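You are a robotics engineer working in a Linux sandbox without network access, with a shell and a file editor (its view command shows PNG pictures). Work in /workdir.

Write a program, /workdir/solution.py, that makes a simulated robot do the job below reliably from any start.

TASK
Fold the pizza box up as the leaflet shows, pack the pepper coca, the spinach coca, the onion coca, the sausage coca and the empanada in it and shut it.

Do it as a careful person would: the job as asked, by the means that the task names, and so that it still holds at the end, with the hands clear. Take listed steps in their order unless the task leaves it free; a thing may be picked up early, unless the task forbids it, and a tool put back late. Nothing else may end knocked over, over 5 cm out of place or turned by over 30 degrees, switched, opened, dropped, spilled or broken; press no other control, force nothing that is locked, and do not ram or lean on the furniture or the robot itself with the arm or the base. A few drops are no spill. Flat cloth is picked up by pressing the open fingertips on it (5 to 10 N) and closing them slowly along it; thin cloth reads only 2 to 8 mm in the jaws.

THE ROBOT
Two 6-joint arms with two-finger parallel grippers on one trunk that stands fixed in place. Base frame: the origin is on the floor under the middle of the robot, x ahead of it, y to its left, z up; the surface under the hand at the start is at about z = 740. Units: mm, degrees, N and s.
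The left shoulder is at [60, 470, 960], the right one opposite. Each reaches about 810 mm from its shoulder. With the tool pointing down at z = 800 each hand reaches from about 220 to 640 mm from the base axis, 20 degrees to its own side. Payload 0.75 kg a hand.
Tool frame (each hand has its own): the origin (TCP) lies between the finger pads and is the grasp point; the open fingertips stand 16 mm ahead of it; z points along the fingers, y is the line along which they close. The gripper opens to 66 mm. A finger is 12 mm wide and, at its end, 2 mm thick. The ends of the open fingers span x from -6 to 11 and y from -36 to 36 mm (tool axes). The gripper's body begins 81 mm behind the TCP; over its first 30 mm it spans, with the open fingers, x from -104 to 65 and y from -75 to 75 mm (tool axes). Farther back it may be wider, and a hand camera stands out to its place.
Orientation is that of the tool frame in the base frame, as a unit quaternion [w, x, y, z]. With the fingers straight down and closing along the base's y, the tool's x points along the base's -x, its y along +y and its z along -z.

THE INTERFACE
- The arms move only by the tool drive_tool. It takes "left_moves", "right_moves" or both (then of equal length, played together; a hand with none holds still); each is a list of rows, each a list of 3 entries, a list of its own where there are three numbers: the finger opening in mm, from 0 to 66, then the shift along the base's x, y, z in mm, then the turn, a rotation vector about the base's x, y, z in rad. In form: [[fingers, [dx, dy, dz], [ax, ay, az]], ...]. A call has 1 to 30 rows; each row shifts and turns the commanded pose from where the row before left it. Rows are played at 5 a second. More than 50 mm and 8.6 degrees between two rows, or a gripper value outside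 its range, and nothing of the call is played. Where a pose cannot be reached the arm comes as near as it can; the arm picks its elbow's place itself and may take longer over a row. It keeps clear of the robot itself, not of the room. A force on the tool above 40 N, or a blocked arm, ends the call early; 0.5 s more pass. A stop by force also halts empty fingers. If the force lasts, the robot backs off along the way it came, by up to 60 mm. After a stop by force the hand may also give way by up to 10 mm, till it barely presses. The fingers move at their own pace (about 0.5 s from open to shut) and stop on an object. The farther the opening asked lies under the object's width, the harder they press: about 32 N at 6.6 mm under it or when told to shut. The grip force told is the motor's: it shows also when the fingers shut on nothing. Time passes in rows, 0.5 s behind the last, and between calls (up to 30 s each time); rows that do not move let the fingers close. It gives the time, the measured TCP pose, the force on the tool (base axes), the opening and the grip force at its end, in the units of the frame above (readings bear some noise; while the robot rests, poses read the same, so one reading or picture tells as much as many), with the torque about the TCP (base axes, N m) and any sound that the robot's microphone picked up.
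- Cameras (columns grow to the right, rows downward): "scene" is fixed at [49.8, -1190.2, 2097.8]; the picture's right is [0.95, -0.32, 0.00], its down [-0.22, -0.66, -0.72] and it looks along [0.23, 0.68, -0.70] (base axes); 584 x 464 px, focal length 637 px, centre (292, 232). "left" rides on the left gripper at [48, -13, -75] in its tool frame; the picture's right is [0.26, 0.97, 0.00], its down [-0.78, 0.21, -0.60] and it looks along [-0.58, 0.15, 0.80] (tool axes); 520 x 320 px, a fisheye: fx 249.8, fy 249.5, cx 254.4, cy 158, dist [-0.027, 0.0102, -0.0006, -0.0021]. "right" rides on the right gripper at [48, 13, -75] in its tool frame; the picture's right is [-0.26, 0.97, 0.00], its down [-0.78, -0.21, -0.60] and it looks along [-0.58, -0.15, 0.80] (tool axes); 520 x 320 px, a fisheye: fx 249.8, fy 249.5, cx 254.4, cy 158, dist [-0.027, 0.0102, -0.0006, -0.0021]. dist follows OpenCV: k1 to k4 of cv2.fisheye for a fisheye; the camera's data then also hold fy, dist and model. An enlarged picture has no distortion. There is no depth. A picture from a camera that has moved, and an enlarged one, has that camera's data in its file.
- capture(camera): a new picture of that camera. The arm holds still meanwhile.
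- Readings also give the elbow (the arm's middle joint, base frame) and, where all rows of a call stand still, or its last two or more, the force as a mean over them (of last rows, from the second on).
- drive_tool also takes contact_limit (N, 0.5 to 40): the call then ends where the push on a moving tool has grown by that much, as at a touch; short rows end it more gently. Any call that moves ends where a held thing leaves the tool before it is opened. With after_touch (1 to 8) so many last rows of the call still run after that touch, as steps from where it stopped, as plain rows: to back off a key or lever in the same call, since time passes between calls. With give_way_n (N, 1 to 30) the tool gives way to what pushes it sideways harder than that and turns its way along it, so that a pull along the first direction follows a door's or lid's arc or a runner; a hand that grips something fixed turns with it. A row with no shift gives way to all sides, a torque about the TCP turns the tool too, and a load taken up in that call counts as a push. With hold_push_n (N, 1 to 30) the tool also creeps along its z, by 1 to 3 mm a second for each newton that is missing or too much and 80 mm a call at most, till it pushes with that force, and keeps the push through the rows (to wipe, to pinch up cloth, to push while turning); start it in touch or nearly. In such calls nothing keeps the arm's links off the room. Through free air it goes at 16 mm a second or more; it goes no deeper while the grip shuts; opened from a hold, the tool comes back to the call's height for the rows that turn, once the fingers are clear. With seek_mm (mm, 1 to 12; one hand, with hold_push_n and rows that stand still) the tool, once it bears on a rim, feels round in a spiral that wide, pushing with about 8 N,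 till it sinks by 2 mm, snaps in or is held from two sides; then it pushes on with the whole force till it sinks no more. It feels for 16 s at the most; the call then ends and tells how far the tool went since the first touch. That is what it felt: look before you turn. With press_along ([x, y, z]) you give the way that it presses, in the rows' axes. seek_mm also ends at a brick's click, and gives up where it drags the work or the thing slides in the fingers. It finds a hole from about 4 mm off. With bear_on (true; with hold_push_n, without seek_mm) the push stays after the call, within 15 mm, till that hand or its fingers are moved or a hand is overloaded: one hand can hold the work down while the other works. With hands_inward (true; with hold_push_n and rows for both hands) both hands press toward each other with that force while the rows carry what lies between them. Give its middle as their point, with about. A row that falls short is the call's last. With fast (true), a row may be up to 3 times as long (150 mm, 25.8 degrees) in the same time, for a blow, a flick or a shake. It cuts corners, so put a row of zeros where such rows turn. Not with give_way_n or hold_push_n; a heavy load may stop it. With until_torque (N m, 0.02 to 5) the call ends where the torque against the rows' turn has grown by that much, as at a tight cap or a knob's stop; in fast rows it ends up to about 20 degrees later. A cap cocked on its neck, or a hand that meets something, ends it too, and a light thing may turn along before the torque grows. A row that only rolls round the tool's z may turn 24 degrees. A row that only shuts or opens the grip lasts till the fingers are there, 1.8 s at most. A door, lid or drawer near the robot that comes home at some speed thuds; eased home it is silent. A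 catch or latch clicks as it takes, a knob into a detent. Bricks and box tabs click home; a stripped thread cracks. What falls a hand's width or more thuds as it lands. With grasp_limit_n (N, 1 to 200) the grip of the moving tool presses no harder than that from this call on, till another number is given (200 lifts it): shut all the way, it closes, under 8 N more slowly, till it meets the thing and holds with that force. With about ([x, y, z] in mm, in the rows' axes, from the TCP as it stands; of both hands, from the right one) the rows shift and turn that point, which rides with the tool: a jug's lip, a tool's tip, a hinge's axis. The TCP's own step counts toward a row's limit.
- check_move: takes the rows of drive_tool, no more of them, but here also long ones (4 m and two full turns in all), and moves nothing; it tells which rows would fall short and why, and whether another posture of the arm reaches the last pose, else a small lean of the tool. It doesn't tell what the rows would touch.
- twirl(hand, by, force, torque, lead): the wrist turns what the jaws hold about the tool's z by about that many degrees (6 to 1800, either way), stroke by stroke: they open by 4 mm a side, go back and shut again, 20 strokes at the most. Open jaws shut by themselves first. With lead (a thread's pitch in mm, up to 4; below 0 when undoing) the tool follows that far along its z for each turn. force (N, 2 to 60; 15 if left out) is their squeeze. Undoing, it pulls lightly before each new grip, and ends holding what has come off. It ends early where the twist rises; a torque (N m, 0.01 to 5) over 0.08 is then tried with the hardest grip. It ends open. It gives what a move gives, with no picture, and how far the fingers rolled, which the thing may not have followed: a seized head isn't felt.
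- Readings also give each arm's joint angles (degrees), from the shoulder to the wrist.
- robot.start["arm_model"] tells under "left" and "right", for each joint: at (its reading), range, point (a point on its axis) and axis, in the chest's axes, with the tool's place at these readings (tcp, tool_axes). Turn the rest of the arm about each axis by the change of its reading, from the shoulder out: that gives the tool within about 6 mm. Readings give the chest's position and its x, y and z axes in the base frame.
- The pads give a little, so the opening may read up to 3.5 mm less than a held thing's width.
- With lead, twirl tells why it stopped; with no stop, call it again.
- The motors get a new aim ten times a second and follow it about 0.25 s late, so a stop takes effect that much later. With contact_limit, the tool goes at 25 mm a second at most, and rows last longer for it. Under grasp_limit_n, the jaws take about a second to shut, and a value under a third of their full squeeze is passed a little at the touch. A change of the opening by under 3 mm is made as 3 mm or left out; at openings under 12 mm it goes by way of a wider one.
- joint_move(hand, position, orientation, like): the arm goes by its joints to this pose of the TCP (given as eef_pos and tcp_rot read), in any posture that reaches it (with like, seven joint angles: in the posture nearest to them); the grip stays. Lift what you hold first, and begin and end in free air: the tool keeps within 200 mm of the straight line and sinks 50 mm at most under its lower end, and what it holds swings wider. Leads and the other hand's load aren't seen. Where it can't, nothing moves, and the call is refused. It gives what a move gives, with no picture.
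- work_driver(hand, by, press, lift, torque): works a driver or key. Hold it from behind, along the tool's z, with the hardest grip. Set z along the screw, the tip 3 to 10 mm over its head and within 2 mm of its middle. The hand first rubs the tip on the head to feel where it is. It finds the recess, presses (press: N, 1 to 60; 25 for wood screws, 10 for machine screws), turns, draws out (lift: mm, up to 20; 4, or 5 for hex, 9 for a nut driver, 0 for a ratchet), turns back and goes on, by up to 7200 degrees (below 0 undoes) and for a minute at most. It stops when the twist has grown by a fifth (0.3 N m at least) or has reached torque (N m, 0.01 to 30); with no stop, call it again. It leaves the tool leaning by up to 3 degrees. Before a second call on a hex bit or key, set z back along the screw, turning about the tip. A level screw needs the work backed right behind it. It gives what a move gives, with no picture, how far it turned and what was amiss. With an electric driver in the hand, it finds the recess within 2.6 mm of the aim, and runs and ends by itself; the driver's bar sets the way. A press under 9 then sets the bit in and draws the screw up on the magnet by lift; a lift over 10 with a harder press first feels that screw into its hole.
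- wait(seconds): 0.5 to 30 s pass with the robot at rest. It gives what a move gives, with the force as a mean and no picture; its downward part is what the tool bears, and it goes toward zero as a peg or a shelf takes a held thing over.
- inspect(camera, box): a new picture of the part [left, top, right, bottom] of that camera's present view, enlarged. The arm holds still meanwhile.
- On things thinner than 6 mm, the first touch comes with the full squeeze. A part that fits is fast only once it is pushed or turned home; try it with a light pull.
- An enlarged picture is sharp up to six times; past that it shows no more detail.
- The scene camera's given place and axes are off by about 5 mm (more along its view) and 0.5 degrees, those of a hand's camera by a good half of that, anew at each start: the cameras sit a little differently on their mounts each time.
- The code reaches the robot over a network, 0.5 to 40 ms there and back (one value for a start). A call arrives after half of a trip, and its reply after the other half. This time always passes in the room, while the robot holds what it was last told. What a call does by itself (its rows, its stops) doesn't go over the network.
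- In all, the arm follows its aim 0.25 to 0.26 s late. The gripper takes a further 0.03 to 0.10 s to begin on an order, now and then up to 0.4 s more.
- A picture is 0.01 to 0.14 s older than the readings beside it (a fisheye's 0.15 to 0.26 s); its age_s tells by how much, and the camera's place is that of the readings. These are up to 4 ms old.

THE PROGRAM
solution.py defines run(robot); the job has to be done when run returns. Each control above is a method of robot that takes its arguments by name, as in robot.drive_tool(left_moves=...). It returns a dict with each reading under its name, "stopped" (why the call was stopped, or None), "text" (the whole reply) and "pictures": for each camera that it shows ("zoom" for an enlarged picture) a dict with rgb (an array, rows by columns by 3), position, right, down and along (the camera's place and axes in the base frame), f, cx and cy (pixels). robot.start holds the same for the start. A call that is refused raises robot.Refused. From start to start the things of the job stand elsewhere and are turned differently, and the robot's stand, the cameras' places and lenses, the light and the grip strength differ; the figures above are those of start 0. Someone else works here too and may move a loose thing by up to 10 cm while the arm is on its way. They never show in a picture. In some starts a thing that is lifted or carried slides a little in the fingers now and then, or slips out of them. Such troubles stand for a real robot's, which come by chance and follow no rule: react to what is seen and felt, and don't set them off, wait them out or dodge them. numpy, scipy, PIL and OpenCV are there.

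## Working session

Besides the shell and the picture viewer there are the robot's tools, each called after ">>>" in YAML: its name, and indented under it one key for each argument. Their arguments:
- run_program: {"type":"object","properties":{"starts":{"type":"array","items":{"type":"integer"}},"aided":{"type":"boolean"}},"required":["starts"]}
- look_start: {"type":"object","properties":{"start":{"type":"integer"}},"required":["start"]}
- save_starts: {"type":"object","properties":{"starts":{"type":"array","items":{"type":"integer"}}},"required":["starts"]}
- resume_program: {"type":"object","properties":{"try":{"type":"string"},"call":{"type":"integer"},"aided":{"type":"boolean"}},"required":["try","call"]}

Start 0 reads:
time: 0.0
left_eef_pos: [333.7, 293.2, 1050.2]
left_tcp_rot: [-0.006, 0.002, 1.0, 0.004]
left_contact_force: [0.4, -0.5, 0.1]
left_moment: [-0.01, 0.01, 0.01]
left_width: 66.0
left_grip_force: 0.0
left_joint angles: [32.9, -5.8, 0.0, 98.6, 0.0, 88.1, 32.7]
left_elbow: [83.9, 454.1, 1264.1]
right_eef_pos: [285.2, -42.1, 1046.3]
right_tcp_rot: [-0.004, -0.002, 1.0, -0.007]
right_contact_force: [0.1, -1.1, 0.7]
right_moment: [-0.02, 0.03, -0.03]
right_width: 66.0
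right_grip_force: 0.1
right_joint angles: [62.2, 27.3, 0.0, 53.8, 0.1, 99.9, 62.0]
right_elbow: [149.2, -301.9, 1199.0]
chest position: [-0.1, -0.1, 960.0]
chest axes: [[1.0, -0.0002, 0.0], [0.0002, 1.0, 0.0], [0.0, 0.0, 1.0]]
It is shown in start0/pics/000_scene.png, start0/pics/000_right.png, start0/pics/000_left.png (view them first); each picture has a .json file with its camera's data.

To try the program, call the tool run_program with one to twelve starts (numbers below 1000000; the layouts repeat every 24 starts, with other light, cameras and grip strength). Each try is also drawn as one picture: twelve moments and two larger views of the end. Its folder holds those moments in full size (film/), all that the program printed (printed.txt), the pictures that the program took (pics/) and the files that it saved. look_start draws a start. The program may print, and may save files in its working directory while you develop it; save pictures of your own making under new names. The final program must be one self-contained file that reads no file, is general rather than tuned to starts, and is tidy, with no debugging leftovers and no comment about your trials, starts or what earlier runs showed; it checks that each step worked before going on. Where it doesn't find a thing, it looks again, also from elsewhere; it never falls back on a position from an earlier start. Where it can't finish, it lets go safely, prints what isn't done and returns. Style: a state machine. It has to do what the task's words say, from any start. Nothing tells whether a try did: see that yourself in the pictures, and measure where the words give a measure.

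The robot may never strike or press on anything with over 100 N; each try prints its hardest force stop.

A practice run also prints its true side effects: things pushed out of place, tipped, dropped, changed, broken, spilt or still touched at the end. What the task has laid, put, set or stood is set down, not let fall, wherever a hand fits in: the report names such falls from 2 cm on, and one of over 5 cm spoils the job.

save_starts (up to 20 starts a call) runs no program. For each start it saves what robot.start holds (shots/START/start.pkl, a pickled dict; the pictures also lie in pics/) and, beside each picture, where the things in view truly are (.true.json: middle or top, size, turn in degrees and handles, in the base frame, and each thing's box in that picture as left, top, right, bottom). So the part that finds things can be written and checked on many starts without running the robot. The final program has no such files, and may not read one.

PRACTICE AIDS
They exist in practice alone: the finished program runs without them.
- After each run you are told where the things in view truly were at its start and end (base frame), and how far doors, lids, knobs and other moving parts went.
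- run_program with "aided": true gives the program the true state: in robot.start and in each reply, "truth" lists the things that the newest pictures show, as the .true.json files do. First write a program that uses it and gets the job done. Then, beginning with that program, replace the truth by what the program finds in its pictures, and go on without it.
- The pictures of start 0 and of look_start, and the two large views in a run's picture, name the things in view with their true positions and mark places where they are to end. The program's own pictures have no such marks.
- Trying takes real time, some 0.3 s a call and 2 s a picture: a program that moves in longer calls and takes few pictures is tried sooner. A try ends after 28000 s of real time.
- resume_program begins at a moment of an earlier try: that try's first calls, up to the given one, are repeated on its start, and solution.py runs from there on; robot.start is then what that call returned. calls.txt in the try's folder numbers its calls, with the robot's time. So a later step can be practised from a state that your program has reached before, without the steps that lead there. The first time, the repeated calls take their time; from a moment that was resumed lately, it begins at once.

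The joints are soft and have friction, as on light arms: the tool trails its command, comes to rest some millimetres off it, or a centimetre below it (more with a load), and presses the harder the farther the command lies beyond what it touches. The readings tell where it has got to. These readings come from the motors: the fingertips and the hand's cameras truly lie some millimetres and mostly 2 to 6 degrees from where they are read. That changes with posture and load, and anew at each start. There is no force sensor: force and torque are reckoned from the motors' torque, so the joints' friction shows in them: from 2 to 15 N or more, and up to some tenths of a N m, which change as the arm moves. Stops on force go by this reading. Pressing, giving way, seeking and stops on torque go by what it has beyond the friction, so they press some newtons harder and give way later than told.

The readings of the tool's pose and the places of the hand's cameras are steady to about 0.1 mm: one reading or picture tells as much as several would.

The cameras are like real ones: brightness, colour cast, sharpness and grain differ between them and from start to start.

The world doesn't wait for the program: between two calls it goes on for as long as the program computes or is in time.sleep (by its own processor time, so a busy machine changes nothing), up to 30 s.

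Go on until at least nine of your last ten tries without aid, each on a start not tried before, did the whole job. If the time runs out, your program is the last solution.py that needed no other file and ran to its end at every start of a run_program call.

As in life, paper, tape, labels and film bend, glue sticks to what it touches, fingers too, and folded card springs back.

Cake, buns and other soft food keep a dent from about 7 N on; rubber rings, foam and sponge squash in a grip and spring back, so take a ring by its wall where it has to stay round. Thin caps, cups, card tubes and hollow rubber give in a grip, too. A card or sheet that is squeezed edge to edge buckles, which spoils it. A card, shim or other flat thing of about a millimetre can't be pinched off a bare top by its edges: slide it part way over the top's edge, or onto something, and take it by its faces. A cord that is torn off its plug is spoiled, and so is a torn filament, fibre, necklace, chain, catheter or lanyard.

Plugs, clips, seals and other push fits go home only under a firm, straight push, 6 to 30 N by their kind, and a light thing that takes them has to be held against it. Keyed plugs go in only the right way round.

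```bash
cd /workdir; ls -laR . | head -50; cat start0/pics/*.json; nproc; free -g; python3 -c "import cv2, scipy, numpy; print(cv2.__version__, scipy.__version__, numpy.__version__)"
```

```text
.:
total 16
drwxr-xr-x  4 agent agent 4096 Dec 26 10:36 .
drwxr-xr-x 22 root  root  4096 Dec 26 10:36 ..
drwxr-xr-x  2 agent agent 4096 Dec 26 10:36 pics
drwxr-xr-x  3 agent agent 4096 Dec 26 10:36 start0

./pics:
total 8
drwxr-xr-x 2 agent agent 4096 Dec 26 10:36 .
drwxr-xr-x 4 agent agent 4096 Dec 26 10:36 ..

./start0:
total 12
drwxr-xr-x 3 agent agent 4096 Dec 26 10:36 .
drwxr-xr-x 4 agent agent 4096 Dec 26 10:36 ..
drwxr-xr-x 2 agent agent 4096 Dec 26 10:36 pics

./start0/pics:
total 844
drwxr-xr-x 2 agent agent   4096 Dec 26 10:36 .
drwxr-xr-x 3 agent agent   4096 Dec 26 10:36 ..
-rw-r--r-- 1 agent agent    271 Jan  1  1970 000_left.json
-rw-r--r-- 1 agent agent 227164 Jan  1  1970 000_left.png
-rw-r--r-- 1 agent agent    273 Jan  1  1970 000_right.json
-rw-r--r-- 1 agent agent 233138 Jan  1  1970 000_right.png
-rw-r--r-- 1 agent agent    195 Jan  1  1970 000_scene.json
-rw-r--r-- 1 agent agent 380804 Jan  1  1970 000_scene.png
{"position": [286.5, 280.0, 1125.7], "right": [-0.2527, 0.9674, 0.0121], "down": [0.7829, 0.1971, 0.59], "along": [0.5685, 0.1585, -0.8073], "f": 249.8, "cx": 254.4, "cy": 158.0, "fy": 249.5, "dist": [-0.027, 0.0102, -0.0006, -0.0021], "model": "fisheye", "age_s": 0.209}{"position": [238.4, -28.2, 1120.2], "right": [0.2533, 0.9673, -0.0144], "down": [0.7809, -0.1957, 0.5931], "along": [0.571, -0.1614, -0.805], "f": 249.8, "cx": 254.4, "cy": 158.0, "fy": 249.5, "dist": [-0.027, 0.0102, -0.0006, -0.0021], "model": "fisheye", "age_s": 0.185}{"position": [49.8, -1190.2, 2097.8], "right": [0.9481, -0.3179, 0.0], "down": [-0.2216, -0.6609, -0.717], "along":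 [0.2279, 0.6798, -0.697], "f": 637.4, "cx": 292.0, "cy": 232.0, "age_s": 0.097}2
               total        used        free      shared  buff/cache   available
Mem:               3           0           3           0           0           3
Swap:              0           0           0
4.12.0 1.16.1 2.3.5
```

View /workdir/start0/pics/000_scene.png

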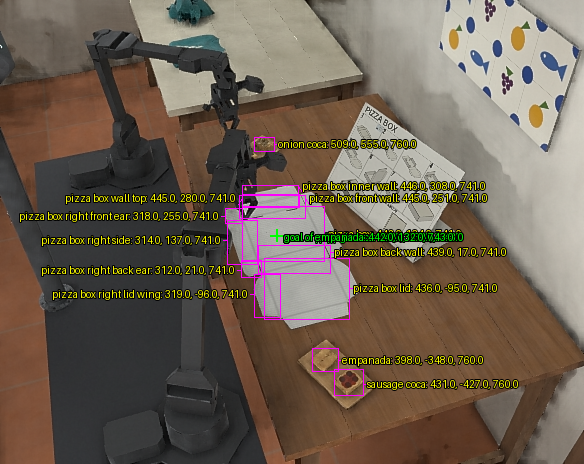

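View /workdir/start0/pics/000_right.png

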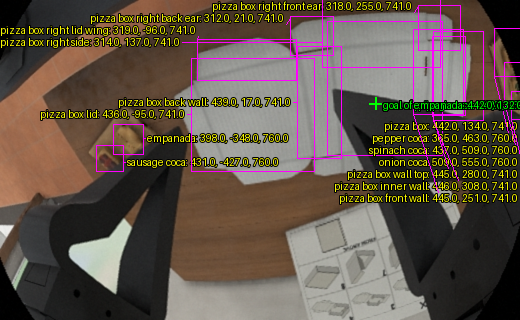

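View /workdir/start0/pics/000_left.png

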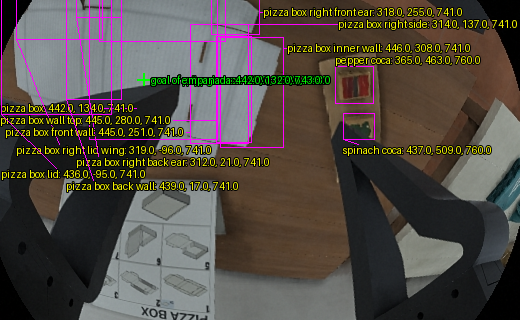

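>>> save_starts:
  starts: [0,1,2,3,4,5,6,7,8,9,10,11,12,13,14,15,16,17,18,19]

```text
shots/0: start.pkl, pics/000_scene.true.json, pics/000_right.true.json, pics/000_left.true.json
shots/1: start.pkl, pics/000_scene.true.json, pics/000_right.true.json, pics/000_left.true.json
shots/2: start.pkl, pics/000_scene.true.json, pics/000_right.true.json, pics/000_left.true.json
shots/3: start.pkl, pics/000_scene.true.json, pics/000_right.true.json, pics/000_left.true.json
shots/4: start.pkl, pics/000_scene.true.json, pics/000_right.true.json, pics/000_left.true.json
shots/5: start.pkl, pics/000_scene.true.json, pics/000_right.true.json, pics/000_left.true.json
shots/6: start.pkl, pics/000_scene.true.json, pics/000_right.true.json, pics/000_left.true.json
shots/7: start.pkl, pics/000_scene.true.json, pics/000_right.true.json, pics/000_left.true.json
shots/8: start.pkl, pics/000_scene.true.json, pics/000_right.true.json, pics/000_left.true.json
shots/9: start.pkl, pics/000_scene.true.json, pics/000_right.true.json, pics/000_left.true.json
shots/10: start.pkl, pics/000_scene.true.json, pics/000_right.true.json, pics/000_left.true.json
shots/11: start.pkl, pics/000_scene.true.json, pics/000_right.true.json, pics/000_left.true.json
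shots/12: start.pkl, pics/000_scene.true.json, pics/000_right.true.json, pics/000_left.true.json
shots/13: start.pkl, pics/000_scene.true.json, pics/000_right.true.json, pics/000_left.true.json
shots/14: start.pkl, pics/000_scene.true.json, pics/000_right.true.json, pics/000_left.true.json
shots/15: start.pkl, pics/000_scene.true.json, pics/000_right.true.json, pics/000_left.true.json
shots/16: start.pkl, pics/000_scene.true.json, pics/000_right.true.json, pics/000_left.true.json
shots/17: start.pkl, pics/000_scene.true.json, pics/000_right.true.json, pics/000_left.true.json
shots/18: start.pkl, pics/000_scene.true.json, pics/000_right.true.json, pics/000_left.true.json
shots/19: start.pkl, pics/000_scene.true.json, pics/000_right.true.json, pics/000_left.true.json
```

>>> save_starts:
  starts: [20,21,22,23]

```text
shots/20: start.pkl, pics/000_scene.true.json, pics/000_right.true.json, pics/000_left.true.json
shots/21: start.pkl, pics/000_scene.true.json, pics/000_right.true.json, pics/000_left.true.json
shots/22: start.pkl, pics/000_scene.true.json, pics/000_right.true.json, pics/000_left.true.json
shots/23: start.pkl, pics/000_scene.true.json, pics/000_right.true.json, pics/000_left.true.json
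```

```bash
cd /workdir; ls -R shots/0; python3 -c "
import json
d=json.load(open('shots/0/pics/000_scene.true.json'))
print(type(d))
for t in (d if isinstance(d,list) else d.items()): print(t)
import pickle
s=pickle.load(open('shots/0/start.pkl','rb'))
for k,v in s.items():
    if k!='pictures': print(k, v)
print({k:{a:(b.shape if hasattr(b,'shape') and b.ndim==3 else b) for a,b in v.items()} for k,v in s['pictures'].items()})
"
```

```text
shots/0:
pics
start.pkl

shots/0/pics:
000_left.json
000_left.png
000_left.true.json
000_right.json
000_right.png
000_right.true.json
000_scene.json
000_scene.png
000_scene.true.json
<class 'dict'>
('time_s', 0.0)
('things', [{'name': 'pizza box', 'centre': [442.0, 134.0, 741.0], 'size': [203.0, 183.0, 3.0], 'yaw': 179.0, 'tilt': 0, 'foot_top_z': [740.0, 743.0], 'box': [242, 206, 324, 261]}, {'name': 'pepper coca', 'centre': [365.0, 463.0, 760.0], 'size': [56.0, 46.0, 20.0], 'yaw': -62.0, 'tilt': 0, 'foot_top_z': [750.0, 770.0]}, {'name': 'pizza box inside', 'top': [442.0, 132.0, 743.0], 'size': [176.0, 146.0], 'yaw': 179.0}, {'name': 'spinach coca', 'centre': [437.0, 509.0, 760.0], 'size': [56.0, 46.0, 20.0], 'yaw': -64.0, 'tilt': 0, 'foot_top_z': [750.0, 770.0]}, {'name': 'onion coca', 'centre': [509.0, 555.0, 760.0], 'size': [56.0, 46.0, 20.0], 'yaw': -54.0, 'tilt': 0, 'foot_top_z': [750.0, 770.0], 'box': [254, 137, 274, 151]}, {'name': 'sausage coca', 'centre': [431.0, -427.0, 760.0], 'size': [56.0, 46.0, 20.0], 'yaw': 23.0, 'tilt': 0, 'foot_top_z': [750.0, 770.0], 'box': [334, 369, 363, 395]}, {'name': 'empanada', 'centre': [398.0, -348.0, 760.0], 'size': [56.0, 46.0, 20.0], 'yaw': 26.0, 'tilt': 0, 'foot_top_z': [750.0, 770.0], 'box': [312, 348, 338, 371]}, {'name': 'pizza box right lid wing', 'centre': [319.0, -96.0, 741.0],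 'handles': [[303.0, -107.0, 741.0]], 'moves': 'turns', 'axis': [0.03, 1.0, 0.0], 'pivot': [339.0, -93.0, 741.0], 'now': 0.0, 'shut_open': [90.0, 0.0], 'box': [254, 274, 280, 317]}, {'name': 'pizza box right front ear', 'centre': [318.0, 255.0, 741.0], 'handles': [[322.0, 277.0, 741.0]], 'moves': 'turns', 'axis': [1.0, -0.03, 0.0], 'pivot': [316.0, 225.0, 741.0], 'now': -0.0, 'shut_open': [90.0, 0.0], 'box': [225, 208, 242, 223]}, {'name': 'pizza box right back ear', 'centre': [312.0, 21.0, 741.0], 'handles': [[315.0, -1.0, 741.0]], 'moves': 'turns', 'axis': [-1.0, 0.03, 0.0], 'pivot': [312.0, 49.0, 741.0], 'now': 0.0, 'shut_open': [90.0, 0.0], 'box': [241, 260, 261, 277]}, {'name': 'pizza box wall top', 'centre': [445.0, 280.0, 741.0], 'moves': 'turns', 'axis': [1.0, -0.03, 0.0], 'pivot': [445.0, 277.0, 741.0], 'now': -0.0, 'shut_open': [90.0, 0.0], 'box': [242, 194, 299, 207]}, {'name': 'pizza box inner wall', 'centre': [446.0, 308.0, 741.0], 'handles': [[446.0, 326.0, 741.0]], 'moves': 'turns', 'axis': [1.0, -0.03, 0.0], 'pivot': [445.0, 283.0, 741.0], 'now': -0.0, 'shut_open': [90.0, 0.0], 'box': [242, 185, 298, 206]}, {'name': 'pizza box front wall', 'centre': [445.0, 251.0, 741.0], 'moves': 'turns', 'axis': [1.0, -0.03, 0.0], 'pivot': [444.0, 226.0, 741.0], 'now': -0.0, 'shut_open': [90.0, 0.0], 'box': [239, 195, 305, 218]}, {'name': 'pizza box lid', 'centre': [436.0, -95.0, 741.0], 'moves': 'turns', 'axis': [-1.0, 0.03, 0.0], 'pivot': [438.0, -9.0, 741.0], 'now': 0.0, 'shut_open': [90.0, 0.0], 'box': [264, 258, 349, 319]}, {'name': 'pizza box back wall', 'centre': [439.0, 17.0, 741.0], 'moves': 'turns', 'axis': [-1.0, 0.03, 0.0], 'pivot': [439.0, 42.0, 741.0], 'now': -0.0, 'shut_open': [90.0, 0.0], 'box': [258, 245, 330, 273]}, {'name': 'pizza box right side', 'centre':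 [314.0, 137.0, 741.0], 'moves': 'turns', 'axis': [0.03, 1.0, 0.0], 'pivot': [340.0, 137.0, 741.0], 'now': 0.0, 'shut_open': [90.0, 0.0], 'box': [227, 220, 257, 264]}])
stopped None
text time: 0.0
left_eef_pos: [333.7, 293.2, 1050.2]
left_tcp_rot: [-0.006, 0.002, 1.0, 0.004]
left_contact_force: [0.4, -0.5, 0.1]
left_moment: [-0.01, 0.01, 0.01]
left_width: 66.0
left_grip_force: 0.0
left_joint angles: [32.9, -5.8, 0.0, 98.6, 0.0, 88.1, 32.7]
left_elbow: [83.9, 454.1, 1264.1]
right_eef_pos: [285.2, -42.1, 1046.3]
right_tcp_rot: [-0.004, -0.002, 1.0, -0.007]
right_contact_force: [0.1, -1.1, 0.7]
right_moment: [-0.02, 0.03, -0.03]
right_width: 66.0
right_grip_force: 0.1
right_joint angles: [62.2, 27.3, 0.0, 53.8, 0.1, 99.9, 62.0]
right_elbow: [149.2, -301.9, 1199.0]
chest position: [-0.1, -0.1, 960.0]
chest axes: [[1.0, -0.0002, 0.0], [0.0002, 1.0, 0.0], [0.0, 0.0, 1.0]]
time 0.0
left_eef_pos [333.7, 293.2, 1050.2]
left_tcp_rot [-0.006, 0.002, 1.0, 0.004]
left_contact_force [0.4, -0.5, 0.1]
left_moment [-0.01, 0.01, 0.01]
left_width 66.0
left_grip_force 0.0
left_joint angles [32.9, -5.8, 0.0, 98.6, 0.0, 88.1, 32.7]
left_elbow [83.9, 454.1, 1264.1]
right_eef_pos [285.2, -42.1, 1046.3]
right_tcp_rot [-0.004, -0.002, 1.0, -0.007]
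right_contact_force [0.1, -1.1, 0.7]
right_moment [-0.02, 0.03, -0.03]
right_width 66.0
right_grip_force 0.1
right_joint angles [62.2, 27.3, 0.0, 53.8, 0.1, 99.9, 62.0]
right_elbow [149.2, -301.9, 1199.0]
chest position [-0.1, -0.1, 960.0]
chest axes [[1.0, -0.0002, 0.0], [0.0002, 1.0, 0.0], [0.0, 0.0, 1.0]]
arm_model {'left': {'at': [32.9, -5.78, 0.0, 98.57, -0.04, 88.09, 32.71], 'range': [[-175.0, 175.0], [-104.0, 70.0], [0.0, 0.0], [2.0, 178.0], [-175.0, 175.0], [-105.0, 126.0], [-175.0, 175.0]], 'point': [[60.0, 470.0, -48.0], [60.0, 470.0, 0.0], [60.0, 470.0, 0.0], [84.4, 454.2, 304.5], [252.1, 345.7, 294.8], [336.0, 291.5, 289.9], [334.6, 292.4, 185.2]], 'axis': [[0.0, 0.0, -1.0], [0.5432, 0.8396, 0.0], [0.0, 0.0, 0.0], [0.5432, 0.8396, 0.0], [-0.8386, 0.5426, 0.0486], [0.5432, 0.8396, 0.0006], [0.0125, -0.0088, 0.9999]], 'slides': [False, False, False, False, False, False, False], 'tcp': [333.5, 293.2, 90.2], 'tool_axes': [[-0.9999, 0.0026, 0.0117], [0.0027, 1.0, 0.0088], [-0.0117, 0.0088, -0.9999]]}, 'right': {'at': [62.2, 27.28, 0.0, 53.77, 0.11, 99.87, 61.96], 'range': [[-175.0, 175.0], [-104.0, 70.0], [0.0, 0.0], [2.0, 178.0], [-175.0, 175.0], [-105.0, 126.0], [-175.0, 175.0]], 'point': [[60.0, -470.0, -48.1], [60.0, -470.0, 0.0], [60.0, -470.0, 0.0], [148.8, -301.5, 239.3], [241.0, -126.8, 270.4], [287.0, -39.4, 286.0], [286.1, -40.8, 181.2]], 'axis': [[0.0, 0.0, 1.0], [-0.8846, 0.4664, 0.0], [0.0, 0.0, 0.0], [-0.8846, 0.4664, 0.0], [0.4607, 0.8738, 0.1555], [-0.8847, 0.4661, 0.0019], [-0.0092, -0.0135, -0.9999]], 'slides': [False, False, False, False, False, False, False], 'tcp': [285.3, -42.1, 86.3], 'tool_axes': [[-1.0, -0.0036, 0.0085], [-0.0037, 0.9999, -0.0134], [-0.0084, -0.0135, -0.9999]]}}
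{'scene': {'position': array([   49.8, -1190.2,  2097.8]), 'right': array([ 0.9481, -0.3179,  0.    ]), 'down': array([-0.2216, -0.6609, -0.717 ]), 'along': array([ 0.2279,  0.6798, -0.697 ]), 'f': 637.4, 'cx': 292.0, 'cy': 232.0, 'age_s': 0.097, 'rgb': (464, 584, 3)}, 'right': {'position': array([ 238.4,  -28.2, 1120.2]), 'right': array([ 0.2533,  0.9673, -0.0144]), 'down': array([ 0.7809, -0.1957,  0.5931]), 'along': array([ 0.571 , -0.1614, -0.805 ]), 'f': 249.8, 'cx': 254.4, 'cy': 158.0, 'fy': 249.5, 'dist': array([-0.027 ,  0.0102, -0.0006, -0.0021]), 'model': 'fisheye', 'age_s': 0.185, 'rgb': (320, 520, 3)}, 'left': {'position': array([ 286.5,  280. , 1125.7]), 'right': array([-0.2527,  0.9674,  0.0121]), 'down': array([0.7829, 0.1971, 0.59  ]), 'along': array([ 0.5685,  0.1585, -0.8073]), 'f': 249.8, 'cx': 254.4, 'cy': 158.0, 'fy': 249.5, 'dist': array([-0.027 ,  0.0102, -0.0006, -0.0021]), 'model': 'fisheye', 'age_s': 0.209, 'rgb': (320, 520, 3)}}
```

```bash
cd /workdir; mkdir -p view; python3 -c "
import pickle, numpy as np, cv2
for g in range(2):
    ims=[]
    for i in range(g*12,g*12+12):
        s=pickle.load(open(f'shots/{i}/start.pkl','rb'))
        im=s['pictures']['scene']['rgb'].copy()
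        cv2.putText(im,str(i),(5,25),0,1,(255,255,0),2)
        ims.append(im)
    m=np.vstack([np.hstack(ims[r*4:r*4+4]) for r in range(3)])
    cv2.imwrite(f'view/m{g}.png',m[:,:,::-1])
"
```

```text
(no output)
```

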